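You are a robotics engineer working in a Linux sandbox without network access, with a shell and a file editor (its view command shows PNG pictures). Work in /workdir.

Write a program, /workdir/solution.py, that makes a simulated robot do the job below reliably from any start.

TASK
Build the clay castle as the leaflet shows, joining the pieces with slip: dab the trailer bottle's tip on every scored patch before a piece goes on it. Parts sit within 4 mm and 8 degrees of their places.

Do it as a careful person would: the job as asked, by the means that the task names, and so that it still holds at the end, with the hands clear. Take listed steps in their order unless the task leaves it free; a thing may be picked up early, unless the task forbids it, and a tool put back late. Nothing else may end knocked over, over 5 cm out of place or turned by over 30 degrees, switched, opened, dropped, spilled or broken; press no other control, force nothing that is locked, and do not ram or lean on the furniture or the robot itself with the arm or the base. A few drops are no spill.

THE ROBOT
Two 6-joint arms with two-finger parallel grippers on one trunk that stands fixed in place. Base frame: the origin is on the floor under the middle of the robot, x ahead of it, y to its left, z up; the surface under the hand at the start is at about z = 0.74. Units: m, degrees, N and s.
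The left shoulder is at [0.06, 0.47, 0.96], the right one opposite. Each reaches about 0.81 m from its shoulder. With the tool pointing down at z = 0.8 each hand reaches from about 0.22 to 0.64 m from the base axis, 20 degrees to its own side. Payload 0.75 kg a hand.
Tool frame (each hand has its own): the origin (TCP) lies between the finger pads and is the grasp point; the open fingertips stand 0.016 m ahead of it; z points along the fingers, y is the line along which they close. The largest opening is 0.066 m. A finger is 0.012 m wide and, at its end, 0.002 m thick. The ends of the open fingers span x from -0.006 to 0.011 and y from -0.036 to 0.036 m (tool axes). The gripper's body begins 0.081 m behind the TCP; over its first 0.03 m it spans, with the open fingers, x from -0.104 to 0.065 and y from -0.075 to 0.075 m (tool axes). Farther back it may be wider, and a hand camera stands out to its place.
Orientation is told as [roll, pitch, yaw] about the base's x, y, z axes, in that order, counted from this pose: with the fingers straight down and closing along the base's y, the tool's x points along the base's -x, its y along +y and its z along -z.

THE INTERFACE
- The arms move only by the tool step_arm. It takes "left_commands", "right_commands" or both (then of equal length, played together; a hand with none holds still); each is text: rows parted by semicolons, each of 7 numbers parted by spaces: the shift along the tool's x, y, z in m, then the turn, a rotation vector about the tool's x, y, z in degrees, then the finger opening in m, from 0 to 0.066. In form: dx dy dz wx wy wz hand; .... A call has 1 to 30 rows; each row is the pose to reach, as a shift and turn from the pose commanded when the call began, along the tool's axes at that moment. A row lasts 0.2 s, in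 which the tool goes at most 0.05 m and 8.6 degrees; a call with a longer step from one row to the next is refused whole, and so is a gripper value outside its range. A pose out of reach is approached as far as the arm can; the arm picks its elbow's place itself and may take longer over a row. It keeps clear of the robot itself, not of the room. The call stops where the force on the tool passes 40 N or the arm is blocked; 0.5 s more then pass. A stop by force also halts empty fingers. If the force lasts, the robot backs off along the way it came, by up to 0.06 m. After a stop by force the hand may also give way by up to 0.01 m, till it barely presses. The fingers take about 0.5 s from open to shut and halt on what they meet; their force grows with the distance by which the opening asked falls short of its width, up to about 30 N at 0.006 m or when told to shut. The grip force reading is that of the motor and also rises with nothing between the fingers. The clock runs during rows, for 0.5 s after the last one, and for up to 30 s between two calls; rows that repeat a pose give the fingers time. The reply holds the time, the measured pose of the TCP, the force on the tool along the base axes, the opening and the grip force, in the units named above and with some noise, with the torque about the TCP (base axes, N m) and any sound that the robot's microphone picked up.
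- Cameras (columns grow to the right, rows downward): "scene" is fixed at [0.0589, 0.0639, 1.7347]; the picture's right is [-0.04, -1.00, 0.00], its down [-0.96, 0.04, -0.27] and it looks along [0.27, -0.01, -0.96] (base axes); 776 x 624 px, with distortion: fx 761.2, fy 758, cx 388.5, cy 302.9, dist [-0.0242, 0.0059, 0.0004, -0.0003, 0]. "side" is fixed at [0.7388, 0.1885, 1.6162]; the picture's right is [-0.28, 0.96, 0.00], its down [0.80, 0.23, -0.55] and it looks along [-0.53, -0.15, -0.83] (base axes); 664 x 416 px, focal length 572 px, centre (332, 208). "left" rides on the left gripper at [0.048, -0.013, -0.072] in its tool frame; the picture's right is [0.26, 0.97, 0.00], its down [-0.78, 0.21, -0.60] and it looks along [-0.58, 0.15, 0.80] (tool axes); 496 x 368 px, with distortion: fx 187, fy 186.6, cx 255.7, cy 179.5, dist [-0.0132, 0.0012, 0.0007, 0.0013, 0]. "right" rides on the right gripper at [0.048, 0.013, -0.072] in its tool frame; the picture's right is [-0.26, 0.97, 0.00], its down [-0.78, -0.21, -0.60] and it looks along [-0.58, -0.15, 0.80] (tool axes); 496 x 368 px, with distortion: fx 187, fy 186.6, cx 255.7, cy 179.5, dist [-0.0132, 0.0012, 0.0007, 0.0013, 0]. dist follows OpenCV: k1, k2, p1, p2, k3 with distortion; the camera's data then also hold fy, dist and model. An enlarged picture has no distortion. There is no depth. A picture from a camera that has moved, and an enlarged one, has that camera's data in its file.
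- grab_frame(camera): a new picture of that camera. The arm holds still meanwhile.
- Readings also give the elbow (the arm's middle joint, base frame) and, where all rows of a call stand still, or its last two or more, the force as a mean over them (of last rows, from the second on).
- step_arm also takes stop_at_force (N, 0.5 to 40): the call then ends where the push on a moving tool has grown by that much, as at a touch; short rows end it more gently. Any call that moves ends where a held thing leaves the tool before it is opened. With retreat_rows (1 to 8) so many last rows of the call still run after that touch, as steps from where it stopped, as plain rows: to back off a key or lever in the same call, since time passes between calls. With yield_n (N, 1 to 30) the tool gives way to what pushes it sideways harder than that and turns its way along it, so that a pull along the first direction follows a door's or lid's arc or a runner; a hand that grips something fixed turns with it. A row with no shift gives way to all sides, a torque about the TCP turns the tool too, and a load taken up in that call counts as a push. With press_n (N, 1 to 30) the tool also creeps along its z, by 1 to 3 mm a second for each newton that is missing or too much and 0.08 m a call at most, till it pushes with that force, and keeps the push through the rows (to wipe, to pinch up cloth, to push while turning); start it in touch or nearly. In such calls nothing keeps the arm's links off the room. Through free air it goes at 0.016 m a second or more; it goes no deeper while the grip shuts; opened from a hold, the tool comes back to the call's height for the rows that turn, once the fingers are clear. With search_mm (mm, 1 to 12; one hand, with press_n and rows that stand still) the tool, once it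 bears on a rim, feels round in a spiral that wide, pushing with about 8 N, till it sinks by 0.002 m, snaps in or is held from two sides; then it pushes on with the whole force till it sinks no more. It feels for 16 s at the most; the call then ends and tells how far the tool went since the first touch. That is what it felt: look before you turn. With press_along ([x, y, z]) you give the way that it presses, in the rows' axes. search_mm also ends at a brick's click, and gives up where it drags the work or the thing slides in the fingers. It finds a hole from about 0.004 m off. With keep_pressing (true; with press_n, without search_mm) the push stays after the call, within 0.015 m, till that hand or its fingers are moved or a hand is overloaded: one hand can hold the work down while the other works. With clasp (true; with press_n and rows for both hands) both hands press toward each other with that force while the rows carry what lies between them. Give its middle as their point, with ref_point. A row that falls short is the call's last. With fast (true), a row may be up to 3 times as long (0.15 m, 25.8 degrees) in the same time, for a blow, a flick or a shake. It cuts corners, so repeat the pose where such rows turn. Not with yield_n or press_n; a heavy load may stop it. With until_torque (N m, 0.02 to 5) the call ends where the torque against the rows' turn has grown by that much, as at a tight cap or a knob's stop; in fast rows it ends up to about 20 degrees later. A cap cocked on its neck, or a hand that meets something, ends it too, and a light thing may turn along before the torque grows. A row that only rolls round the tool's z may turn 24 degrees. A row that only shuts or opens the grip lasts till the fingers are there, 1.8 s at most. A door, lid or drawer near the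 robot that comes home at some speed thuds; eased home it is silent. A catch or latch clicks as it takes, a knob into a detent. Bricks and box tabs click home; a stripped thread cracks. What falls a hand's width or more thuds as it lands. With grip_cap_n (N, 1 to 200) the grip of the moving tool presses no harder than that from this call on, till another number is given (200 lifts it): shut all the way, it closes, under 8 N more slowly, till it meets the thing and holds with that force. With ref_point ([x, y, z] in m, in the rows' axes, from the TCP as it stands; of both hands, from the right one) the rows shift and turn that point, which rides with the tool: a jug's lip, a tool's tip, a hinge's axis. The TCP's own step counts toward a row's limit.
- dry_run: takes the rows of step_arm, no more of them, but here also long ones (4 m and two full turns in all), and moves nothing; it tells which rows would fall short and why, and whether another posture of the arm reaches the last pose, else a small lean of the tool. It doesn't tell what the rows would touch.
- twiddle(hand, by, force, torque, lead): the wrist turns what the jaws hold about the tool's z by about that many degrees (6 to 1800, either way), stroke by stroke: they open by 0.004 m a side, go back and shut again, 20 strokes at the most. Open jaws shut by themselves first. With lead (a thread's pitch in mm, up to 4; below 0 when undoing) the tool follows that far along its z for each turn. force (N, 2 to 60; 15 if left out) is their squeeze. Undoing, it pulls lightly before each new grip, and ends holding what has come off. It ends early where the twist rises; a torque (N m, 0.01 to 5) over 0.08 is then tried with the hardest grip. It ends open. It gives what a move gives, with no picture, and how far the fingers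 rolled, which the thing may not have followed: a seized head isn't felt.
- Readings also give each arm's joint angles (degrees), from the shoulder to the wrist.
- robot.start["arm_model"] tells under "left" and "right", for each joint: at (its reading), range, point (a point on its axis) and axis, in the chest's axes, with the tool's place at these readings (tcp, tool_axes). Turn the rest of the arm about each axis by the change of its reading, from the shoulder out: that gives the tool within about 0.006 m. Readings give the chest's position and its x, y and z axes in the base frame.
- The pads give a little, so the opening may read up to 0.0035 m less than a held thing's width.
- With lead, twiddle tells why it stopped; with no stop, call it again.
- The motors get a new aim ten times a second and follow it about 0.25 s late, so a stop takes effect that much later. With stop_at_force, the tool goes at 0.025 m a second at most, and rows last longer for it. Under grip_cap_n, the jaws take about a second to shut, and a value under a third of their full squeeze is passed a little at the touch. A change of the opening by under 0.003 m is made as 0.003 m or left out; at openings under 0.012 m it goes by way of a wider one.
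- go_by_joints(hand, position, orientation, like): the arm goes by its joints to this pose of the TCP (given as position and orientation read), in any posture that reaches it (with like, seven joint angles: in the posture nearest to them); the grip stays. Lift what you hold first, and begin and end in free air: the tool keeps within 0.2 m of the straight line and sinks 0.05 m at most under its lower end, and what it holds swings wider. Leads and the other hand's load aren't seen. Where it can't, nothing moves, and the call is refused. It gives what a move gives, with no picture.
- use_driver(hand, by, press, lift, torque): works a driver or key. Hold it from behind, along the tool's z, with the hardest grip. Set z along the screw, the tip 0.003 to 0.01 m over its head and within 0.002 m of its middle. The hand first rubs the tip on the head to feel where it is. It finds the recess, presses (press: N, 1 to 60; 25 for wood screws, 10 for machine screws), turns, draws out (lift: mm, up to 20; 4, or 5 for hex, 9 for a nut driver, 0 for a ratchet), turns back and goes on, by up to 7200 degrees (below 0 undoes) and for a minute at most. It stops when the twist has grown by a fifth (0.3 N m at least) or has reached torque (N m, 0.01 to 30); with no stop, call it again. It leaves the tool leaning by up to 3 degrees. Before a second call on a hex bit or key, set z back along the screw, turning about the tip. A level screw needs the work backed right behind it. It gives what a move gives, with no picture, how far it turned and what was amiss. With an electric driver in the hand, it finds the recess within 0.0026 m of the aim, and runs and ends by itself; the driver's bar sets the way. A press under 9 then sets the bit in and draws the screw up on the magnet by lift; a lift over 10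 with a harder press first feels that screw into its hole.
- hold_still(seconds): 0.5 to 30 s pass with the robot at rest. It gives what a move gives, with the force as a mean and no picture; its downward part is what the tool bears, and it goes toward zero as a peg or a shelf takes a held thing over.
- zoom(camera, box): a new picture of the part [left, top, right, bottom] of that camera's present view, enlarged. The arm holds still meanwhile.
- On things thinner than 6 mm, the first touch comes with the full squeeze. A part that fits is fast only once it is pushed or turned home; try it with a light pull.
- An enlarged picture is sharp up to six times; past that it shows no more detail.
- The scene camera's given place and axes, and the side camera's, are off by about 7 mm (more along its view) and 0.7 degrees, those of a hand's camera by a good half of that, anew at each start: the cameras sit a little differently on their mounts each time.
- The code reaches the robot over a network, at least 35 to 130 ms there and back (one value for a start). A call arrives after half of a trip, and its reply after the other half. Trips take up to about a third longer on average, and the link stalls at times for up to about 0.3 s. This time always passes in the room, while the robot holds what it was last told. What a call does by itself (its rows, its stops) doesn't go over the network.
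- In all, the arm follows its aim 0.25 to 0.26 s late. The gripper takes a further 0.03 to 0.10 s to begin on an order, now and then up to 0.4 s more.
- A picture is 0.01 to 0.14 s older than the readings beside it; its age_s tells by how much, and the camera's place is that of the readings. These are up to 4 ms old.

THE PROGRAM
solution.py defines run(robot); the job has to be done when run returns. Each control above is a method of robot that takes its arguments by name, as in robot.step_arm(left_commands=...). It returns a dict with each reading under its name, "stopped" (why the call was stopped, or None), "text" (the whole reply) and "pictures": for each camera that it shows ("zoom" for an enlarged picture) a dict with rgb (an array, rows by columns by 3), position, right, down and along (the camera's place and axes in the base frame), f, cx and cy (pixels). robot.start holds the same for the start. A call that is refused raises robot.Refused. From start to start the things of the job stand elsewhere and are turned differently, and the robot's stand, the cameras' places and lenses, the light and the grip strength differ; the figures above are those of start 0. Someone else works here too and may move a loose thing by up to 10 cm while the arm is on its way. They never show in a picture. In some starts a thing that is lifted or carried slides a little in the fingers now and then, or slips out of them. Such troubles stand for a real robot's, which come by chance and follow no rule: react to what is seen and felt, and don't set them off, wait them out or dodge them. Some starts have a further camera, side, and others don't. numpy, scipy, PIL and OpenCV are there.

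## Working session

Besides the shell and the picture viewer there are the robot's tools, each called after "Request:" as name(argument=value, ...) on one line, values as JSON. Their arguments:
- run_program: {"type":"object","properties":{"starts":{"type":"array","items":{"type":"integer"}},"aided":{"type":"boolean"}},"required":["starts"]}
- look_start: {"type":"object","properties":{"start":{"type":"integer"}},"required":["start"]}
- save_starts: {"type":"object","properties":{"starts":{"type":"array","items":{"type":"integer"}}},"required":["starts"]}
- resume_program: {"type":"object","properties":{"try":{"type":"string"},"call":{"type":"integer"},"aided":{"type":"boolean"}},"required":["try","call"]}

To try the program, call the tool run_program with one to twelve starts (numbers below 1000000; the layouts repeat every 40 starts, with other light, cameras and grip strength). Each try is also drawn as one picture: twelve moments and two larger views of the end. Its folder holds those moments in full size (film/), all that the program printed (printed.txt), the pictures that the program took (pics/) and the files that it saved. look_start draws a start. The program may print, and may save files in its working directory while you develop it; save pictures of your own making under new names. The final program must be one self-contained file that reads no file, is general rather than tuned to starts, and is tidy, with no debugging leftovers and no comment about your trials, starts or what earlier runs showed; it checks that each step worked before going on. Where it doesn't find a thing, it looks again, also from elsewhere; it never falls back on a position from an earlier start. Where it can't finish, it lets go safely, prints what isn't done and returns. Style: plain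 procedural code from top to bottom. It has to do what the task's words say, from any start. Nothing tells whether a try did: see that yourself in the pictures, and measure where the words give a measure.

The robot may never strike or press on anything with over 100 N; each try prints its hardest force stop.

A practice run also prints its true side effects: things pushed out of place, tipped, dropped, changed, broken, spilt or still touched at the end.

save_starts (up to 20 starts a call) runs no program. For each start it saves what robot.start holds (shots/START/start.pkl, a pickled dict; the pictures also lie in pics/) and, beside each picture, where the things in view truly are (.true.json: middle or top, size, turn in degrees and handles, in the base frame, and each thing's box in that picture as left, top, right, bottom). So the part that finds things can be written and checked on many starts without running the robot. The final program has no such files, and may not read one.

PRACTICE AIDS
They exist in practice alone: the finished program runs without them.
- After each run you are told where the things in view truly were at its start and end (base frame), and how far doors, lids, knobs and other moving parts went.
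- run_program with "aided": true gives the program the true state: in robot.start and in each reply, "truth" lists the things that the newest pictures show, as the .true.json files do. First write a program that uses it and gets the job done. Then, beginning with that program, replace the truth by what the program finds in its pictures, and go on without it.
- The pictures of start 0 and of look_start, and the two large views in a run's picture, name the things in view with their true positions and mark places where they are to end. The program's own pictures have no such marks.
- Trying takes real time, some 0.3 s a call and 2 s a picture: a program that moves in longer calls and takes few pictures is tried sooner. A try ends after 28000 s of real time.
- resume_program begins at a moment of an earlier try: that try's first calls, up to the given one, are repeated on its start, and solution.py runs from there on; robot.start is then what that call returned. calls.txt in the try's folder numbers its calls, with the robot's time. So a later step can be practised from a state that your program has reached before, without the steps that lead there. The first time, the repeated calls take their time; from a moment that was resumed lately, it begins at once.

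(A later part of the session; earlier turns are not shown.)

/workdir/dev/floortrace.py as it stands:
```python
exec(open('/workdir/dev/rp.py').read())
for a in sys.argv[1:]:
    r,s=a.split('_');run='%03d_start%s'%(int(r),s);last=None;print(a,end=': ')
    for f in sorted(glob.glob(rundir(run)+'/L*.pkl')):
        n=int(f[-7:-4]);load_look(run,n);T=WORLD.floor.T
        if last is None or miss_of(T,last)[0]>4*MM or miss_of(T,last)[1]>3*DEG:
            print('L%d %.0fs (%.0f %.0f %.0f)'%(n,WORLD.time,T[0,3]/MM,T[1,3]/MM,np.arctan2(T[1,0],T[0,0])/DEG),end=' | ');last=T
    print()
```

```bash
cd /workdir; cat dev/p4_arm.py dev/p6_travel.py
```

```text
# ---------------------------------------------------------------- the arms

TOOL_DOWN = np.diag([-1.0, 1.0, -1.0])
UPPER_ARM = np.array([0.0596, 0, 0.3])
FOREARM, WRIST_TO_TOOL, WIDEST = 0.3, 0.1997, 0.066
LOWEST = np.array([-120, -70, 31, -150, 18, -166]) * DEG
HIGHEST = np.array([120, 69, 160, 150, 116, 166]) * DEG
PLAY = np.array([0.25, 0.72, 0.36, 0.1, 0.1, 0.22]) * DEG
SAG = np.array([0.0, 1.15, 0.0, 0.0, 0.5, 0.0]) * DEG
ERROR_SPREAD = np.r_[np.array([1.2, 1.2, 1.2, 2.2, 2.2, 2.2]) * DEG, [1.5 * MM] * 3, [0.35 * DEG] * 3,
                     12 * MM, 12 * MM, 2 * MM, 0.15 * DEG, 0.15 * DEG, 0.8 * DEG, [0.9 * MM] * 3, [0.2 * DEG] * 3]


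def shoulder_of(arm):
    return np.array([0.06, -0.47 * arm.side, 0.96])


def nearest_arm(point):
    return min(WORLD.arms, key=lambda arm: np.linalg.norm(shoulder_of(arm) - point))


def links(arm, q):
    """The elbow, the wrist and the tool's pose at these joint readings."""
    upper = rot_z(arm.side * q[0]) @ rot_y(q[1])
    lower = upper @ rot_y(q[2])
    R = lower @ rot_z(arm.side * q[3]) @ rot_y(q[4]) @ rot_z(arm.side * q[5])
    elbow = shoulder_of(arm) + upper @ UPPER_ARM
    wrist = elbow + FOREARM * lower[:, 2]
    return elbow, wrist, pose(R, wrist + WRIST_TO_TOOL * R[:, 2])


def joints_of(arm, T):
    """The joint readings for read tool poses (any leading axes); NaN where a pose is out of reach."""
    x, y, z = np.moveaxis(T[..., :3, 3] - WRIST_TO_TOOL * T[..., :3, 2] - shoulder_of(arm), -1, 0)
    waist, out, upper = np.arctan2(y, x), np.hypot(x, y), np.linalg.norm(UPPER_ARM)
    cosine = (out * out + z * z - upper ** 2 - FOREARM ** 2) / (2 * upper * FOREARM)
    bend = np.arccos(np.where(np.abs(cosine) <= 1, cosine, np.nan))
    crank = np.arctan2(UPPER_ARM[0], UPPER_ARM[2])
    lean = np.arctan2(out, z) - np.arctan2(FOREARM * np.sin(bend), upper + FOREARM * np.cos(bend)) - crank
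    pitch = (lean + bend + crank)[..., None]
    radial = np.cos(waist)[..., None] * T[..., 0, :3] + np.sin(waist)[..., None] * T[..., 1, :3]
    across = np.cos(waist)[..., None] * T[..., 1, :3] - np.sin(waist)[..., None] * T[..., 0, :3]
    under = np.cos(pitch) * radial - np.sin(pitch) * T[..., 2, :3]
    along = np.sin(pitch) * radial + np.cos(pitch) * T[..., 2, :3]
    return np.stack([arm.side * waist, lean, bend + crank, arm.side * np.arctan2(across[..., 2], under[..., 2]),
                     np.arccos(np.clip(along[..., 2], -1, 1)),
                     arm.side * np.arctan2(along[..., 1], -along[..., 0])], -1)


def small_move(twist):
    return pose(rot_about(twist[3:]), twist[:3])


def base_error(error):
    return twisted(np.eye(4), error[12:18], np.array([0.4, 0, BOARD_Z]))


def tool_at(arm, q=None, error=None):
    """Where the fingers truly are at these readings. The error holds offsets of the joints, of the tool,
    of the base against the scene picture, and a rest that is true only near the last look."""
    q = arm.q if q is None else q
    error = arm.error if error is None else error
    return base_error(error) @ links(arm, q + error[:6])[2] @ small_move(error[6:12] + error[18:])


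def joints_for(arm, T):
    """The readings at which the fingers truly have these poses."""
    error = arm.error
    return joints_of(arm, inverse(base_error(error)) @ T @ inverse(small_move(error[6:12] + error[18:]))) - error[:6]


def joint_room(q):
    """How far the nearest joint is from the end of its useful range (below 0: out of reach)."""
    return np.nan_to_num(np.minimum(q - LOWEST, HIGHEST - q).min(-1), nan=-1.0)


def read_pose(reply, arm):
    R = Rotation.from_euler("xyz", reply[arm.name + "_orientation"], degrees=True).as_matrix()
    return pose(R @ TOOL_DOWN, reply[arm.name + "_position"])


def take_readings(reply):
    WORLD.time = reply["t"]
    for arm in WORLD.arms:
        arm.q = joints_of(arm, read_pose(reply, arm))
        if np.isnan(arm.q).any():
            arm.q = np.delete(np.array(reply[arm.name + "_joint angles"], float), 2) * DEG
        arm.opening = reply[arm.name + "_opening"]


def new_arm(name, start):
    arm = Record(name=name, side=1.0 if name == "right" else -1.0, asked=WIDEST, held=None, grip=None, width=0.0,
                 error=np.zeros(24), doubt=np.diag(ERROR_SPREAD ** 2), last_look=None, looks=0, fingers_found=False,
                 clay=None, adrift=False,
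                 way=np.zeros(6), lag=np.zeros(6), last_settled=np.zeros(6), parked=False)
    tool = read_pose(start, arm)
    arm.command = pose(TOOL_DOWN if np.trace(TOOL_DOWN @ tool[:3, :3]) > 2.99 else tool[:3, :3],
                       tool[:3, 3] + 0.005 * UP)
    arm.lens = view_of(start["pictures"][name])
    arm.mount = inverse(tool) @ arm.lens.T
    return arm


def send(arm, poses, **options):
    """Command these read poses, in rows short enough for the arm."""
    rows = []
    for T in poses:
        last = rows[-1] if rows else arm.command
        twist = twist_between(last, T)
        count = int(max(np.linalg.norm(twist[:3]) / 0.048, np.linalg.norm(twist[3:]) / (8.3 * DEG))) + 1
        rows += [twisted(last, twist * k / count, last[:3, 3]) for k in range(1, count + 1)]
    for first in range(0, len(rows), 30):
        steps = [inverse(arm.command) @ T for T in rows[first:first + 30]]
        text = ";".join(" ".join(f"{n:.6f}" for n in (*S[:3, 3], *rot_vector(S[:3, :3]) / DEG, arm.asked))
                        for S in steps)
        reply = WORLD.robot.step_arm(**{arm.name + "_commands": text}, **options)
        take_readings(reply)
        arm.command = arm.command @ steps[-1]
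        arm.command[:3, :3] = Rotation.from_matrix(arm.command[:3, :3]).as_matrix()
        dropped = arm.held is not None and ("left the tool" in reply["text"] or arm.opening < 3 * MM)
        if dropped:
            arm.held.lost, arm.held = True, None
        if dropped or reply["stopped"] or "out of reach" in reply["text"]:
            if reply["stopped"]:
                arm.command = read_pose(reply, arm)
            else:
                arm.command = links(arm, arm.q - expected_lag(arm, arm.q, arm.way))[2]
            arm.way, arm.adrift = np.zeros(6), True
            raise Trouble(f"the {arm.name} hand lost its hold" if dropped else
                          f"the {arm.name} arm stopped: {reply['stopped'] or 'out of reach'}")


def expected_lag(arm, q, way):
    """How far weight and friction leave the joints from their aims after they have moved that way."""
    load = np.linalg.norm((links(arm, q)[1] - shoulder_of(arm))[:2]) / 0.47
    return arm.lag + SAG * [1, 1.6 * load - 0.6, 1, 1, 1, 1] - way * PLAY * [1, load, 1, 1, 1, 1]


def drive(arm, legs):
    """Go through joint readings, each in at least so many rows, aiming past them by the expected lag."""
    if not min(joint_room(goal) for goal, _ in legs) > -5 * DEG:
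        raise Trouble(f"the {arm.name} arm cannot reach there")
    last, poses = arm.q, []
    for goal, rows in legs:
        twist = twist_between(links(arm, last)[2], links(arm, goal)[2])
        rows = max(rows, int(max(np.linalg.norm(twist[:3]) / 0.04, np.linalg.norm(twist[3:]) / (7.5 * DEG),
                                 np.abs(goal - last).max() / (7.5 * DEG))) + 1)
        arm.way = np.where(np.abs(goal - last) > 0.05 * DEG, np.sign(goal - last), arm.way)
        poses += [links(arm, q - expected_lag(arm, q, arm.way))[2] for q in np.linspace(last, goal, rows + 1)[1:]]
        last = goal
    arm.parked = False
    send(arm, poses)


def raised(arm, q, shift):
    """Readings for the tool, or the foot of what it holds, shifted upward and leaning slightly, so that on the way
    back to q the three big joints all turn forward: only then does their friction repeat."""
    foot = np.eye(4) if arm.held is None else arm.grip
    now = links(arm, q)[2] @ foot
    J = np.array([twist_between(now, links(arm, q + 1e-5 * e)[2] @ foot) / 1e-5 for e in np.eye(6)]).T
    leads = -np.array([0.4, 0.95]) * DEG * np.linalg.norm(shift) / (12 * MM)
    return q + np.linalg.lstsq(np.vstack([J[:3], np.eye(6)[[0, 2]], 0.01 * J[3:]]), np.r_[shift, leads, 0, 0, 0],
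                               rcond=None)[0]


def settle(arm, goal, before=(), way=UP, touch=False):
    """Come down slowly on these readings. Gives the height by which the tool stayed above them."""
    if not joint_room(goal) > -5 * DEG:
        raise Trouble(f"the {arm.name} arm cannot reach there")
    legs = list(before)
    run = (goal - (legs[-1][0] if legs else arm.q))[:3] / DEG
    if (run < [0.15, 0.35, 0.4]).any() or run.max() > 4:
        legs.append((raised(arm, goal, 12 * MM * way), int(np.clip(np.abs(run).max() / 1.2, 3, 7))))
    drive(arm, legs + [(goal, 5)])
    short = tool_at(arm)[2, 3] - tool_at(arm, goal)[2, 3]
    if not touch and arm.adrift:
        arm.command, arm.adrift = links(arm, arm.q - expected_lag(arm, arm.q, arm.way))[2], False
    elif not touch and short < 8 * MM:
        arm.lag = arm.lag + (arm.q - goal) * (0.55 if np.abs(goal - arm.last_settled).max() < 6 * DEG else 0.9)
        arm.last_settled = goal
    return short


def set_fingers(arm, opening):
    arm.asked = float(np.clip(opening, 0, WIDEST))
    send(arm, [arm.command])


# ---------------------------------------------------------------- free ways

def present():
    """The things whose place is known and which no hand holds."""
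    return [t for t in WORLD.things if not t.lost and all(t is not arm.held for arm in WORLD.arms)]


def hand_solids(tool, opening):
    fingers = [body(f"finger {side}", tool @ pose(None, (0, side * opening / 2, 0))) for side in (1, -1)]
    return fingers + [body("palm", tool)]


def with_load(arm, tool):
    """The hand's solids at this pose, with what it holds."""
    if arm.held is None:
        return hand_solids(tool, arm.asked)
    return hand_solids(tool, arm.width) + [body(arm.held.kind, tool @ arm.grip)]


def gap(movers, things, far=0.03):
    """About the least distance between two groups of solids (below 0 if they overlap), or far if it is more."""
    middles = np.array([middle_of(t) for t in things]).reshape(-1, 3)
    radii = np.array([t.shape.radius for t in things])
    for mover in movers:
        for i in np.flatnonzero(np.linalg.norm(middles - middle_of(mover), axis=1) - radii < mover.shape.radius + far):
            T = inverse(things[i].T) @ mover.T
            own, other = mover.shape, things[i].shape
            apart = np.linalg.norm(apply(T, own.middles)[:, None] - other.middles, axis=2)
            for j, k in np.argwhere(apart - own.radii[:, None] - other.radii < far):
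                a, b = own.parts[j], other.parts[k]
                if (apply(T, a.corners) @ b.planes[:, :3].T + b.planes[:, 3]).min(0).max() < far:
                    depths = [apply(move, one.dots) @ two.planes[:, :3].T + two.planes[:, 3]
                              for one, two, move in ((a, b, T), (b, a, inverse(T)))]
                    far = min(far, max(min(d.max(1).min() for d in depths), *(d.min(0).max() for d in depths)))
    return far


def discomfort(arm, tools, slack=0.0):
    """For true poses of the tool: a cost that grows with its tilt and near the joints' ends; infinite out of reach."""
    room = joint_room(joints_for(arm, tools))
    tilt = np.arccos(np.clip(-tools[..., 2, 2], -1, 1))
    cost = (tilt / (45 * DEG)) ** 2 + 2 * np.clip(1 - room / (18 * DEG), 0, 1) ** 2
    return np.where((room > -slack) & (tilt < 63 * DEG + slack), cost, np.inf)


def lifted(arm, q, height):
    """Readings for the tool so much higher, drawn in toward the shoulder where the arm would be too short."""
    _, wrist, tool = links(arm, q)
    out = wrist + height * UP - shoulder_of(arm)
    allowed = np.sqrt(max(np.linalg.norm(wrist - shoulder_of(arm)), 0.585) ** 2 - out[2] ** 2)
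    inward = out * [1, 1, 0] * max(1 - allowed / np.linalg.norm(out[:2]), 0)
    higher = joints_of(arm, shifted(tool, height * UP - inward))
    if not np.abs(higher - q).max() < 70 * DEG:
        higher = q - np.eye(6)[1] * height / 0.5
    return np.clip(higher, np.minimum(LOWEST, q), np.maximum(HIGHEST, q))


def steps_between(arm, a, b):
    twist = twist_between(links(arm, a)[2], links(arm, b)[2])
    return np.linspace(a, b, int(np.linalg.norm(twist[:3]) / 0.02 + np.abs(b - a).max() / (14 * DEG)) + 2)[1:]


def ways_between(arm, a, b):
    """Ways from one set of readings to another, as the readings to pass: straight, and with a load also bent
    to either side, as far as it stays over the board."""
    yield []
    start, end = (tool_at(arm, q)[:3, 3] for q in (a, b))
    side = np.cross(UP, end - start)
    if arm.held is not None and np.linalg.norm(side) > 0.08:
        for sway, share in itertools.product((0, -0.04, 0.04, -0.08, 0.08), (0.5, 0.75, 0.25)):
            q, point = a + share * (b - a), start + share * (end - start) + sway * side / np.linalg.norm(side)
            bend = joints_for(arm, pose(tool_at(arm, q)[:3, :3], point))
            inland = WORLD.board.shape.corners.max(0) - np.abs(apply(inverse(WORLD.board.T), point))
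            if inland[:2].min() > 0.05 and joint_room(bend) > 0 and np.abs(bend - q).max() < 35 * DEG:
                yield [bend]


def way_to(arm, goal):
    """Legs that lead to the goal readings, no higher over the things than is needed."""
    things = present() + WORLD.fixtures
    ends = [tool_at(arm, q) for q in (arm.q, goal)]
    end_gaps = [gap(with_load(arm, T), things) for T in ends]
    far = np.linalg.norm(twist_between(*ends) * [1, 1, 0, 0.1, 0.1, 0.1]) > 0.05
    lowest = BOARD_Z + (0.10 if arm.held is None else 0.055) * far

    def spare_along(vias, worst):
        stops, spare = np.vstack([steps_between(arm, a, b) for a, b in zip([arm.q] + vias, vias + [goal])]), 1.0
        for q in np.vstack([stops[2::4], stops[::4], stops[1::2]]):
            tool = tool_at(arm, q)
            needed = min([22 * MM] + [g - 3 * MM + 0.4 * np.linalg.norm(twist_between(T, tool) * [1, 1, 0, .1, .1, .1])
                                      for g, T in zip(end_gaps, ends)])
            spare = min(spare, gap(with_load(arm, tool), things, needed + 1 * MM) - needed)
            if spare < worst:
                break
        return spare

    best = (-14 * MM, None)
    levels = [max(lowest, T[2, 3]) + np.array([0, 0.025, 0.055, 0.09, 0.135, 0.19, 0.25]) for T in ends]
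    for pair in sorted(itertools.product(*levels), key=lambda pair: sum(pair) + max(pair)):
        up, down = ([lifted(arm, q, level - T[2, 3])] if level > T[2, 3] + 4 * MM else []
                    for q, T, level in zip((arm.q, goal), ends, pair))
        for bends in ways_between(arm, (up + [arm.q])[0], (down + [goal])[0]):
            vias = up + bends + down
            spare = spare_along(vias, 0.0 if bends else best[0])
            if spare >= 0:
                return [(q, 1) for q in vias]
            if spare > best[0] and not bends:
                best = (spare, vias)
    if best[1] is None:
        raise Trouble(f"the {arm.name} hand has no free way")
    return [(q, 1) for q in best[1]]


def approach(arm, tool):
    """Travel to a pose in free air and come to rest on it from above."""
    goal = joints_for(arm, tool)
    if not joint_room(goal) > -4 * DEG:
        raise Trouble(f"the {arm.name} arm cannot reach there")
    settle(arm, goal, way_to(arm, raised(arm, goal, 12 * MM * UP)))


def back_off(arm, shift, gently=False):
    """Move the tool straight by this shift."""
    goal = joints_for(arm, shifted(tool_at(arm), shift))
    if not (joint_room(goal) > -4 * DEG and np.abs(goal - arm.q).max() < 45 * DEG):
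        goal = lifted(arm, arm.q, np.linalg.norm(shift))
    drive(arm, [(arm.q + share * (goal - arm.q), rows) for share, rows in [(0.17, 9)] * gently + [(0.3, 2), (1, 2)]])


def park(arm):
    if not arm.parked:
        goal = joints_of(arm, pose(TOOL_DOWN, (0.3, -0.6 * arm.side, 1.0)))
        drive(arm, way_to(arm, goal) + [(goal, 1)])
        arm.parked = True
```

```bash
cd /workdir; sed -n 296,345p dev/pa_build.py; cat dev/sl.sh; cat dev/z_debug.py; ls runs | tail -22
```

```text
def seat_seen(arm, piece, widest=1.0):
    """Look how a piece stands on the castle; None if the picture does not tell."""
    try:
        look(arm, [piece, WORLD.floor], corners_of(piece, WORLD.floor), 0.55, widest=widest)
    except Trouble:
        return None
    return inverse(WORLD.floor.T) @ piece.T


def is_seated(step, piece, seat, allowed):
    return any(is_near(piece, seat, place, allowed) for place in step.place @ likes_of(piece.shape))


def confirm(arm, step, piece, allowed):
    """Look at a piece that was set on the castle; if it stands in its place, it is part of the castle from now on."""
    floor = WORLD.floor
    before, seat = inverse(floor.T) @ piece.T, seat_seen(arm, piece)
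    if seat is None:
        raise Trouble(f"the {piece.kind} is not seen on the castle")
    if miss_of(seat, before)[0] < 2 * MM:
        seat = twisted(seat, 0.35 * twist_between(seat, before), seat[:3, 3])
    if not is_seated(step, piece, seat, allowed):
        return False
    step.seat, step.joined, step.good = seat, WORLD.time, is_seated(step, piece, seat, 4.2 * MM)
    WORLD.things, WORLD.pieces = without(WORLD.things, piece), without(WORLD.pieces, piece)
    shape_castle()
    return True


def joined_steps():
    return [step for step in itertools.chain(*WORLD.rounds) if step.joined]


def shape_castle():
    """The floor's solid takes in the pieces that are joined to it."""
    parts = [convex(apply(step.seat, part.corners) / MM)
             for step in joined_steps() for part in SHAPES[step.kind].parts]
    WORLD.floor.shape = SHAPES["floor"] = solid(BARE_FLOOR.parts + parts, turns=1)


def measure_castle(arm, side):
    """Look at the whole castle from one side, and measure each piece's seat anew against the floor's rim."""
    floor, steps = WORLD.floor, joined_steps()
    top = apply(floor.T, [0, 0, 0.5 * floor.shape.height])
    go_view(arm, top, 0.15 + 0.5 * floor.shape.height, UP + 0.4 * side * floor.T[:3, 1], apply(floor.T, FLOOR_ENDS))
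    view = look(arm, [floor], corners_of(floor), 0.4)
    plate, pieces = body("bare floor", floor.T), [body(step.kind, floor.T @ step.seat) for step in steps]
    freedoms = [freedom([piece], loose_spread(piece, 0.7)) for piece in pieces]
    fit(view, [plate] + pieces, [freedom(None, spread(2, 0.25), top)] + freedoms, [PLATFORM, WORLD.leaflet],
#!/bin/sh
# sl.sh run_start from_time to_time [width]
r=$(printf "%03d" ${1%_*}); awk -v a=$2 -v b=$3 '/^\[/{t=$0; sub(/^\[ */,"",t); t=t+0} t>=a&&t<=b' /workdir/runs/${r}_start${1#*_}/log.txt | sed 's/  */ /g; s/ c[0-9]* p[0-9]*\]/]/; s/ [0-9.]*s tool/ tool/; s/\[ /[/g; s/ \]/]/g; s/-0\. /0 /g; s/settle //' | cut -c1-${4:-170}


# ================================================================ DEV ONLY
import faulthandler
faulthandler.enable(open("fault.txt", "w"))
import pickle, time, io, traceback, builtins
LOG = open('log.txt', 'w')
np.set_printoptions(precision=1, suppress=True, linewidth=200)
D = Record(held=[], n=0, truth={}, depth=0, pics=0, fits=[], calls=0)
DN = {'castle floor': 'floor', 'gate wall': 'gate wall', 'window wall': 'window wall', 'short wall': 'short wall',
      'round tower': 'tower', 'cone roof': 'cone', 'battlement roof': 'roof', 'square turret': 'turret',
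      'pyramid spire': 'spire', 'slip trailer bottle': 'bottle', 'trailer stand': 'stand', 'clay pieces board': 'board'}


def say(*a):
    print(f"[{WORLD.time:5.0f} c{D.calls} p{D.pics}]", *a, flush=True, file=LOG)


def print(*a, **k):
    builtins.print(*a, **k)
    if "file" not in k:
        builtins.print("!!!!", *a, file=LOG)


class DRobot:
    def __init__(s, r):
        s.r, s.start, s.Refused = r, r.start, r.Refused

    def __getattr__(s, name):
        def call(**k):
            reply = getattr(s.r, name)(**k)
            D.calls += 1
            D.pics += len(reply.get("pictures") or {})
            if reply.get("truth"):
                D.truth = reply["truth"]
            D.reply = reply
            return reply
        return call


class DPickler(pickle.Pickler):
    def persistent_id(s, o):
        if isinstance(o, DRobot):
            return ("robot", 0)
        if isinstance(o, Record):
            for k, v in SHAPES.items():
                if o is v and (k != "floor" or v.height < 0.02):
                    return ("shape", k)
            if o is PLATFORM or o is TABLE:
                return ("fixed", o.kind)
        if isinstance(o, np.ndarray) and o.dtype == np.uint8 and o.ndim == 3:
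            return ("rgb", 0)


def dumps(*extra):
    f = io.BytesIO()
    DPickler(f).dump((vars(WORLD), extra))
    return f.getvalue()


def overlay(view, things, name):
    im = view.rgb[..., ::-1].copy()
    for t in things + view.riders:
        col = (0, 255, 0) if among(t, view.riders) else (255, 0, 0) if getattr(t, "match", 1) > 0.5 else (0, 0, 255)
        for u in edge_points(view, t, 5, things, without(view.riders, t))[1]:
            cv2.circle(im, tuple(int(n) for n in np.round(u * 4)), 3, col, -1, cv2.LINE_AA, 2)
    cv2.imwrite(name, im, [cv2.IMWRITE_JPEG_QUALITY, 80])


def tw(A, B):
    t = twist_between(A, B)
    return f"{t[:3] / MM}{t[3:] / DEG}".replace("  ", " ")


def truth_vs(thing, ref):
    """error of my relative position thing-ref against the truth (mm)"""
    def centre(t):
        c = corners_of(t) if t.kind != "floor" else apply(t.T, [[0, -.0065, .005]])
        return (c.min(0) + c.max(0)) / 2
    got = []
    for t in (thing, ref):
        c = [np.array(x["centre"]) for x in D.truth if DN.get(x["name"]) == t.kind]
        if not c:
            return ""
        got.append(min(c, key=lambda p: np.linalg.norm(p - centre(t))) - centre(t))
    return f"true-mine {(got[0] - got[1]) / MM}"


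_best_fit, _hand_view, _look = best_fit, hand_view, look


def best_fit(*a, **k):
    r = _best_fit(*a, **k)
    D.fits.append(r[0])
    return r


_fit = fit


def fit(view, things, *a, **k):
    r = _fit(view, things, *a, **k)
    if len(things) == 1 and any(things[0] is arm.held for arm in WORLD.arms):
        D.held.append(0.7 * things[0].match + 0.3 * (1 - things[0].amiss))
    return r


def hand_view(*a, **k):
    D.view = _hand_view(*a, **k)
    return D.view


def look(arm, focus, points, least=0.5, rivals=(), widest=2.5):
    D.n += 1
    D.fits, D.held, t0 = [], [], time.process_time()
    state = dumps(arm, focus, points, least, rivals, widest)
    tool, grip, before = tool_at(arm), arm.grip, [t.T for t in focus]
    D.view = None
    try:
        return _look(arm, focus, points, least, rivals, widest)
    finally:
        if D.view is not None:
            s = f"L{D.n} {arm.name[0]} q{'/'.join('%.2f' % q for q in D.fits)} h{'%.2f' % D.held[0] if D.held else ''}{'/%.2f' % max(D.held[1:]) if D.held[1:] else ''} {time.process_time() - t0:.1f}s tool{tw(tool, tool_at(arm))}"
            for t, T in zip(focus, before):
                s += f" {t.kind}({getattr(t, 'seen', 0)},{getattr(t, 'match', 0):.2f},{getattr(t, 'firm', 0):.2f}){tw(T, t.T)}"
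            if len(focus) == 2:
                s += " " + truth_vs(*focus)
            if arm.held is not None:
                arm.held.T = tool_at(arm) @ arm.grip
                s += f" held({getattr(arm.held, 'seen', 0)}){tw(grip, arm.grip)} {truth_vs(arm.held, WORLD.floor)}"
            say(s, *[f"MISSED {t.kind}({t.seen},{t.match:.2f})" for t in getattr(D.view, "things", []) if t.missed])
            p = D.reply["pictures"]["zoom"]
            pickle.dump((state, {k: v for k, v in p.items() if k != "rgb"}, cv2.imencode(".png", p["rgb"])[1], D.truth),
                        open(f"L{D.n:03d}.pkl", "wb"))
            overlay(D.view, getattr(D.view, "things", []), f"L{D.n:03d}.jpg")


def traced(name, describe, result=lambda r: ""):
    inner = globals()[name]

    def outer(*a, **k):
        if describe:
            say(name, describe(*a, **k))
        t0 = time.process_time()
        r = inner(*a, **k)
        if result(r) or time.process_time() - t0 > 3 and not describe:
            say(" ", name, "->", result(r), f"{time.process_time() - t0:.1f}s")
        return r
    globals()[name] = outer


def tilt_deg(tool):
    return round(float(np.arccos(np.clip(-tool[2, 2], -1, 1)) / DEG))


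traced("pick", lambda p, c: f"{p.kind} {c.arm.name} tilt {tilt_deg(p.T @ c.grasp)} at {p.T[:3, 3] / MM} cost {c.cost:.1f}")
traced("join", lambda a, s: s.kind)
traced("put_down", lambda a, anchor, *r, **k: f"{a.held.kind} on {anchor.kind}")
traced("dab_patch", lambda a, p: f"{apply(p.under.seat, p.spots)[0] / MM} grip {tilt_deg(a.grip @ pose(TOOL_DOWN) @ pose(TOOL_DOWN))} in view {tip_in_view(a, a.grip)}")
traced("touch_down", None, lambda r: f"{r / MM:.1f}")
traced("find_fingers", None, lambda r: str(r))
traced("route", None)
traced("bottle_carry", None)
traced("clear_away", lambda *a: "")
traced("is_bare", None, lambda r: "BARE" * int(r))
traced("review", lambda s: s.kind)
traced("recover", lambda: "")
_settle, _set_fingers, _locate, _build_round, _release = settle, set_fingers, locate, build_round, release


def settle(arm, goal, before=(), way=UP, touch=False):
    r = _settle(arm, goal, before, way, touch)
    say(f"    settle{' touch' * touch} miss", tw(tool_at(arm, goal), tool_at(arm)), "F", D.reply[arm.name + "_ft_force"])
    return r


def set_fingers(arm, opening):
    _set_fingers(arm, opening)
    say(f"    fingers {opening / MM:.1f} -> {arm.opening / MM:.1f}")


def locate(plan, check):
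    D.n += 1
    t0 = time.process_time()
    pickle.dump((dumps(check), (plan.T, plan.f, *plan.centre), cv2.imencode(".png", plan.rgb)[1]),
                open(f"P{D.n:03d}.pkl", "wb"))
    _locate(plan, check)
    say(f"P{D.n} {time.process_time() - t0:.1f}s lost {[t.kind for t in WORLD.things if t.lost]} tipped",
        [(t.kind, round(float(tilt_of(t.T) / DEG))) for t in present() if not t.flat or tilt_of(t.T) > 0.1], "unknown",
        [t.kind for t in WORLD.pieces if not t.known])
    overlay(plan, present() + [WORLD.board, WORLD.leaflet], f"P{D.n:03d}.jpg")


def build_round(steps):
    say("ROUND", [s.kind for s in steps])
    open(f"W{D.calls:04d}.pkl", "wb").write(dumps())
    _build_round(steps)
    if PULL and all(s.joined for s in steps):
        for s in steps:
            pull_test(s)


def release(arm, place):
    D.last_release = (arm, arm.grip, arm.width)
    _release(arm, place)


_confirm = confirm


def confirm(arm, step, piece, allowed):
    step.held_as = D.last_release
    return _confirm(arm, step, piece, allowed)


_measure_castle = measure_castle


def seat_errors():
    f = [t for t in D.truth if t["name"] == "castle floor"]
    out = ""
    for st in joined_steps() if f else ():
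        mine = apply(st.seat, SHAPES[st.kind].middle) / MM
        c = [(np.array(t["centre"]) - f[0]["centre"]) @ rot_z(f[0]["yaw"] * DEG) * 1000 + [0, -6.5, 0] for t in D.truth if DN.get(t["name"]) == st.kind]
        if c:
            out += " %s %.1f %.1f" % (st.kind[:3], *min((p - mine for p in c), key=lambda e: np.linalg.norm(e[:2]))[:2])
    return out


def measure_castle(arm, side):
    say("measure_castle", side)
    _measure_castle(arm, side)
    say("   seats true-mine", seat_errors())


def pull_test(step):
    arm, grip, width = step.held_as
    wait_till(step.joined + 35)
    use_arm(arm)
    floor = WORLD.floor
    arm.asked = min(width + 11 * MM, WIDEST)
    for _ in range(2):
        approach(arm, shifted(floor.T @ step.seat @ inverse(grip), 0.04 * UP))
        look(arm, [floor], corners_of(floor))
    tool = floor.T @ step.seat @ inverse(grip)
    for _ in range(2):
        settle(arm, joints_for(arm, shifted(tool, 1 * MM * UP)))
    set_fingers(arm, 0)
    q0, cmd, z0 = arm.q, arm.command, tool_at(arm)[2, 3]
    def state():
        tr = WORLD.robot.grab_frame(camera=arm.name)["truth"]
        f = [t for t in tr if t["name"] == "castle floor"]
        p = [t for t in tr if DN.get(t["name"]) == step.kind]
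        p = min(p, key=lambda t: np.linalg.norm(np.array(t["centre"]) - (floor.T @ step.seat)[:3, 3])) if p else None
        return (f[0]["centre"][2] if f else np.nan), (p["centre"][2] if p else np.nan)
    a = state()
    drive(arm, [(joints_for(arm, shifted(tool_at(arm), 16 * MM * UP)), 6)])
    b = state()
    print("PULL", step.kind, "tool %.0f floor %.0f piece %.0f" % ((tool_at(arm)[2, 3] - z0) / MM, (b[0] - a[0]) / MM, (b[1] - a[1]) / MM))
    drive(arm, [(q0, 6)])
    set_fingers(arm, min(width + 11 * MM, WIDEST))
    back_off(arm, 0.05 * UP)


def loud(name):
    inner = globals()[name]

    def outer(*a, **k):
        try:
            return inner(*a, **k)
        except ValueError:
            traceback.print_exc(file=LOG)
            raise
    globals()[name] = outer


loud("work"), loud("recover"), loud("free_hand")
_run = run


def run(robot):
    robot = DRobot(robot)
    try:
        _run(robot)
        open("Wend.pkl", "wb").write(dumps())
        pickle.dump(robot.grab_frame(camera="scene").get("truth"), open("end.pkl", "wb"))
    except Stop:
        pass
    except Exception:
        traceback.print_exc(file=LOG)
        print(traceback.format_exc()[-300:])
    say("END")


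class Stop(Exception):
    pass


_recover = recover


def recover():
    D.depth += 1
    if D.depth > MAX_RECOVER:
        raise Stop
    _recover()


MAX_RECOVER = 12
PULL = False
045_start2067
045_start2069
045_start2072
045_start2075
045_start2108
046_start2072
047_start3018
047_start3039
048_start3005
048_start3021
048_start3049
048_start3072
049_start4003
049_start4009
049_start4010
049_start4014
049_start4020
049_start4024
049_start4026
049_start4031
049_start4032
049_start4036
```

```bash
cd /workdir/dev; grep -n "join roof" ../runs/049_start4010/log.txt; grep -n '!!!!' ../runs/049_start4010/log.txt; t=$(grep "join roof" ../runs/049_start4010/log.txt | head -1 | sed 's/^\[ *//' | cut -d' ' -f1); sh sl.sh 49_4010 $t $((t+75)) 210
```

```text
303:[  573 c330 p112] join roof
366:[  666 c396 p141] join roof
347:!!!! 629 s: the roof does not settle on its place
[573] join roof
[582] L102 r q0.69 h0.66/0.66 tool[0.4 0. -0.6][0.1 -0.1 -0.1] floor(156,0.71,0.59)[-0.2 0.1 0.][0 0. 0.2] held(506)[-0.1 -0.2 -0.3][-0.2 0.3 0.2] 
[585] miss [-0.6 -2.3 -3.4][-0.4 0.5 -0.6] F [2.0, 1.6, 1.8]
[585] L103 r q0.97 h0.65/0.65 tool[0. -0.1 0.][0 0. -0.1] held(504)[0. 0.1 0.][-0.1 0. -0.] 
[588] miss [0.5 0.2 0.5][0. -0.3 0.] F [1.0, 0.6, 1.6]
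[588] L104 r q0.98 h0.64/0.66 tool[-0.1 0. -0.1][0. 0 0.] held(503)[0 -0.1 -0.][0.2 0 -0.] 
[591] miss [-1.3 0.2 -1.][-0.2 0.1 0.1] F [1.4, 0.2, 1.2]
[591] L105 r q1.02 h0.65/0.65 tool[0.1 0 0.2][0 0 0.] held(286)[0.2 0 -0.3][0 0.2 -0.1] 
[594] touch miss [1.1 -0.5 2.5][-0.1 -0.1 0.2] F [5.8, 2.9, 5.5]
[594] touch_down -> -0.0 0.0s
[594] L106 r q1.01 h0.53/0.62 tool[0.1 0 0.3][0 0. 0.] held(241)[-1. -0.1 1.4][0.1 -0.2 -0.1] 
[597] touch miss [0.8 -0.4 1.9][-0.1 0.1 0.3] F [-0.8, -1.8, 4.2]
[597] touch_down -> -0.6 0.0s
[598] fingers 66.0 -> 66.0
[598] L107 r q0.58 h tool[0.4 0.3 0.3][0. 0 -0.] roof(521,0.60,0.44)[0.2 -0.1 -0.1][-0.1 0. -0.1] floor(201,0.73,0.62)[-3.4 -2.8 0.][0 0 0.] 
[600] fingers 0.0 -> 57.3
[600] L108 r q1.04 h0.58/0.62 tool[-0.2 -0.1 -0.3][0 0.1 0.] held(249)[0.3 -0.3 -0.4][-0.3 -0.1 0.2] 
[603] touch miss [-0.9 -2. 2.3][0 0.6 0.4] F [3.9, 0.2, 9.2]
[603] touch_down -> -0.2 0.0s
[603] L109 r q0.78 h0.51/0.56 tool[0.4 0 -0.1][0. 0 -0.] held(301)[-0.2 0. 0.4][-0.1 -0.2 -0.] 
[606] touch miss [-1.9 -1.5 2.][-0.3 0.8 0.2] F [-3.5, -4.5, 6.3]
[606] touch_down -> -0.5 0.0s
[606] L110 r q0.78 h0.51/0.56 tool[0.4 -1.2 0.1][0 0. -0.1] held(268)[0 0. -0.1][0 -0.4 -0.] 
[609] touch miss [-0.9 -2.9 2.][-0.2 0.7 0.2] F [-1.3, -2.8, 5.6]
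[609] touch_down -> -0.5 0.0s
[611] fingers 66.0 -> 66.0
[611] L111 r q0.56 h tool[0.2 0.4 0.6][0. -0.1 0.] roof(522,0.58,0.41)[0.3 0.8 -0.1][0 0. -0.1] floor(240,0.75,0.65)[-4.3 -2.9 0.][-0.1 0 0.1] 
[613] fingers 0.0 -> 57.3
[613] L112 r q1.01 h0.60/0.60 tool[-0.3 -0.1 -0.5][0 0.1 -0.] held(269)[-0.3 -0.2 0.2][-0.5 -0.2 -0.] 
[616] touch miss [0.6 -1.4 1.5][0. 0.4 0.4] F [5.2, 2.0, 8.2]
[616] touch_down -> -1.0 0.0s
[618] fingers 66.0 -> 66.0
[618] L113 r q0.60 h tool[0. 0.3 0.5][0 -0.1 0.] roof(510,0.62,0.45)[0. 0.2 -0.1][0 0.1 0.] floor(279,0.67,0.61)[-5. -2.4 0.][0. 0. 0.3] 
[620] fingers 0.0 -> 57.3
[620] L114 r q1.01 h0.57/0.64 tool[-0.1 0.1 -0.2][0 0.1 -0.] held(254)[-0.1 -0.3 0.2][-0.4 -0.2 0.1] 
[623] touch miss [-0.9 -2.4 1.6][-0.3 0.6 0.3] F [3.5, -1.6, 8.8]
[623] touch_down -> -0.9 0.0s
[623] L115 r q0.85 h0.51/0.56 tool[-0.8 -0.6 -0.1][0 0.1 0.1] held(343)[0.4 0.1 -0.5][0 -0.4 0.2] 
[626] touch miss [-1.4 -3.6 2.][-0.3 0.6 0.1] F [-4.0, -4.8, 7.5]
[626] touch_down -> -0.5 0.0s
[627] fingers 66.0 -> 66.0
[627] L116 r q0.56 h tool[0.2 0.2 0.6][0. -0.1 0.] roof(501,0.58,0.46)[0.3 0.9 -0.1][0 0.1 0.1] floor(305,0.65,0.60)[-4.7 -2.4 0.][0 0. 0.3] 
[629] fingers 0.0 -> 57.3
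[629] L117 r q1.04 h0.62/0.64 tool[0. 0 -0.4][0 0.1 -0.] held(283)[-0.1 -0.4 0.2][-0.2 -0.2 0.2] 
!!!! 629 s: the roof does not on its place
[629] recover 
[635] P118 4.9s lost [] tipped [('bottle', 0), ('spire', 1), ('tower', 2)] unknown []
[635] put_down roof on board
```

```bash
cd /workdir/dev; sh sl.sh 49_4010 629 700 200; grep -n -i -A6 '"roof"' p1_shapes.py | head -40; cat ov.py
```

```text
[629] fingers 0.0 -> 57.3
[629] L117 r q1.04 h0.62/0.64 tool[0. 0 -0.4][0 0.1 -0.] held(283)[-0.1 -0.4 0.2][-0.2 -0.2 0.2] 
!!!! 629 s: the roof does not on its place
[629] recover 
[635] P118 4.9s lost [] tipped [('bottle', 0), ('spire', 1), ('tower', 2)] unknown []
[635] put_down roof on board
[649] miss [-1.8 1.1 2.3][0.2 0.3 0.6] F [1.4, 1.6, 1.6]
[649] L119 r q0.92 h0.56/0.58 tool[-0.3 0.6 -1.2][0. 0. -0.] held(492)[1.6 0.2 2.7][-0.2 1.1 -0.4] 
[652] miss [1.2 -1.4 -1.7][-0.1 -0.3 0.] F [1.7, 1.8, 2.1]
[652] L120 r q0.91 h0.53/0.58 tool[0 0 -0.4][0 0. 0.] held(498)[-0.2 0 0.3][0.2 -0.1 0.2] 
[655] touch miss [-0.1 0.1 1.5][0.1 0.1 -0.2] F [2.0, 0.1, 2.4]
[655] touch_down -> -1.0 0.0s
[657] fingers 66.0 -> 66.0
[658] ROUND ['roof']
[658] review roof
[658] ROUND ['roof']
[658] pick roof right tilt 20 at [472.2 32.2 748.] cost 3.5
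[660] miss [1.1 0.1 2.1][0.1 -0.2 -0.1] F [0.5, 0.9, 1.8]
[660] L121 r q0.68 h tool[-0.3 0.2 1.1][0.1 0.1 -0.] roof(501,0.70,0.56)[-0.3 0.5 -0.][0 0 -0.3]
[663] miss [-0.2 0.5 0.9][-0.2 0. 0.1] F [1.7, 1.6, 1.9]
[664] fingers 0.0 -> 57.3
[666] join roof
[671] L122 r q0.76 h0.65/0.72 tool[0.5 -0.1 -0.2][0.1 0 0.] floor(144,0.78,0.64)[-0.4 0 0.][0 0 0.2] held(512)[-0.1 -0.3 -0.2][-0.4 -0.6 0.1] 
[674] miss [1.5 -0.8 -2.9][-0.1 0.4 -0.8] F [1.3, -0.5, 0.6]
[674] L123 r q0.98 h0.66/0.71 tool[0.3 -0.1 -0.][0 0. -0.] held(460)[0. 0.1 -0.2][-0.1 0.3 0.1] 
[677] miss [0.6 -0.4 1.3][0.1 -0.1 0.] F [1.9, 0.5, 1.3]
[677] L124 r q1.04 h0.66/0.67 tool[-0.3 0. 0.2][0 0. 0.] held(320)[0.1 0. -0.1][0 0.1 -0.] 
[680] touch miss [-0.5 -1. 2.5][-0.1 0.1 0.2] F [3.0, -0.6, 8.5]
[680] touch_down -> 0.0 0.0s
[680] L125 r q0.98 h0.58/0.57 tool[0.1 0.1 0.2][0 0. -0.] held(215)[-0.2 0. 0.2][-0.1 0. 0.2] 
[683] touch miss [-2.2 -1.7 2.8][-0.3 0.6 0.5] F [-2.0, -3.4, 9.4]
[683] touch_down -> 0.3 0.0s
[683] L126 r q1.01 h0.49/0.54 tool[0.8 0.3 -0.2][0. 0 -0.] held(293)[-0.2 0. 0.1][0. 0 0.] 
[686] touch miss [-2.4 -2. 2.1][-0.7 0.6 0.7] F [-2.4, -4.1, 9.9]
[686] touch_down -> -0.4 0.0s
[686] L127 r q0.93 h0.57/0.56 tool[0.8 0.5 0.][0. 0. -0.] held(296)[0.2 0. -0.1][0 -0.5 -0.] 
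[689] touch miss [-1.5 -2.3 2.2][-0.5 0.6 0.4] F [-1.7, -2.9, 8.9]
[689] touch_down -> -0.3 0.0s
[689] L128 r q0.97 h0.55/0.59 tool[0.1 0.4 0.][0 0. -0.] held(258)[-0.1 -0.1 -0.1][0.3 -0.4 -0.1] 
[692] touch miss [-2.9 -2.2 2.4][-0.4 0.6 0.4] F [-1.3, -2.3, 10.9]
[692] touch_down -> -0.1 0.0s
[692] L129 r q0.95 h0.48/0.58 tool[0.8 0.1 0.][0 0 -0.] held(245)[-0.8 -0.1 0.9][0.1 -0.5 -0.3] 
[695] touch miss [-1.9 -1.3 1.5][-0.3 0.4 0.3] F [-0.6, -2.4, 11.0]
[695] touch_down -> -1.0 0.0s
[696] fingers 66.0 -> 66.0
[696] L130 r q0.58 h tool[-0.3 0.2 0.3][0. 0.1 0.] roof(527,0.60,0.39)[-0.5 -0.6 -0.][0 0. -0.3] floor(158,0.79,0.67)[-1.6 -0.2 -0.][0 -0.1 -0.1] 
[698] L131 r q0.66 h tool[-0.7 0 0.7][0. 0 0.1] roof(482,0.68,0.47)[-0.5 0.3 -0.1][0. 0. 0.2] floor(156,0.71,0.65)[-0.5 0.1 0.][0 0 -0.] 
[698] measure_castle -1
195:    "roof": solid([block((-43.7, 43.7), (-28.8, 28.8), (0, 9.2))]
196-                  + [block((31 * sx, 43.4 * sx), (15.8 * sy, 28.4 * sy), (9.2, 18.3))
197-                     for sx in (-1, 1) for sy in (-1, 1)], scored=[(0, 0, 10, 12, 12)], turns=2),
198-    "turret": solid([block((-14.7, 14.7), (-14.7, 14.7), (0, 27.8))], scored=[(0, 0, 28, 12, 12)], turns=4),
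199-    "spire": solid([convex([(r * sx, r * sy, z) for r, z in ((18, 0), (18, 10), (0.6, 34))
200-                            for sx in (-1, 1) for sy in (-1, 1)])], turns=4),
201-    "tower": solid([lathed([(17.9, 0), (17.9, 69.5)])], scored=[(0, 0, 70, 11, 11)]),
import sys,cv2,numpy as np,glob
sys.path.insert(0,'/workdir')
from mont import mont
# ov.py cols scale run:n run:n ...
ims=[]
for a in sys.argv[3:]:
    run,n=a.split(':');r,s=run.split('_');f=glob.glob('/workdir/runs/%03d_start%s/[LP]%03d.jpg'%(int(r),s,int(n)))[0]
    im=(255*(cv2.imread(f)/255.)**.7).astype(np.uint8);cv2.putText(im,a,(5,20),0,.6,(0,255,255),2);ims.append(im)
mont(ims,'/tmp/a.png',int(sys.argv[1]),float(sys.argv[2]))
```

```bash
cd /workdir/dev; python ov.py 3 0.8 49_4010:105 49_4010:107 49_4010:113 49_4010:118 49_4010:119 49_4010:122; python floortrace.py 49_4010 | cut -c1-900
```

```text
49_4010: L2 46s (530 -89 -91) | L108 600s (524 -93 -90) | L112 613s (519 -95 -90) | L114 620s (514 -97 -90) | L117 629s (509 -99 -89) | L119 649s (514 -150 -94) | L131 698s (509 -152 -94) | L189 1034s (506 -154 -93) | 
```

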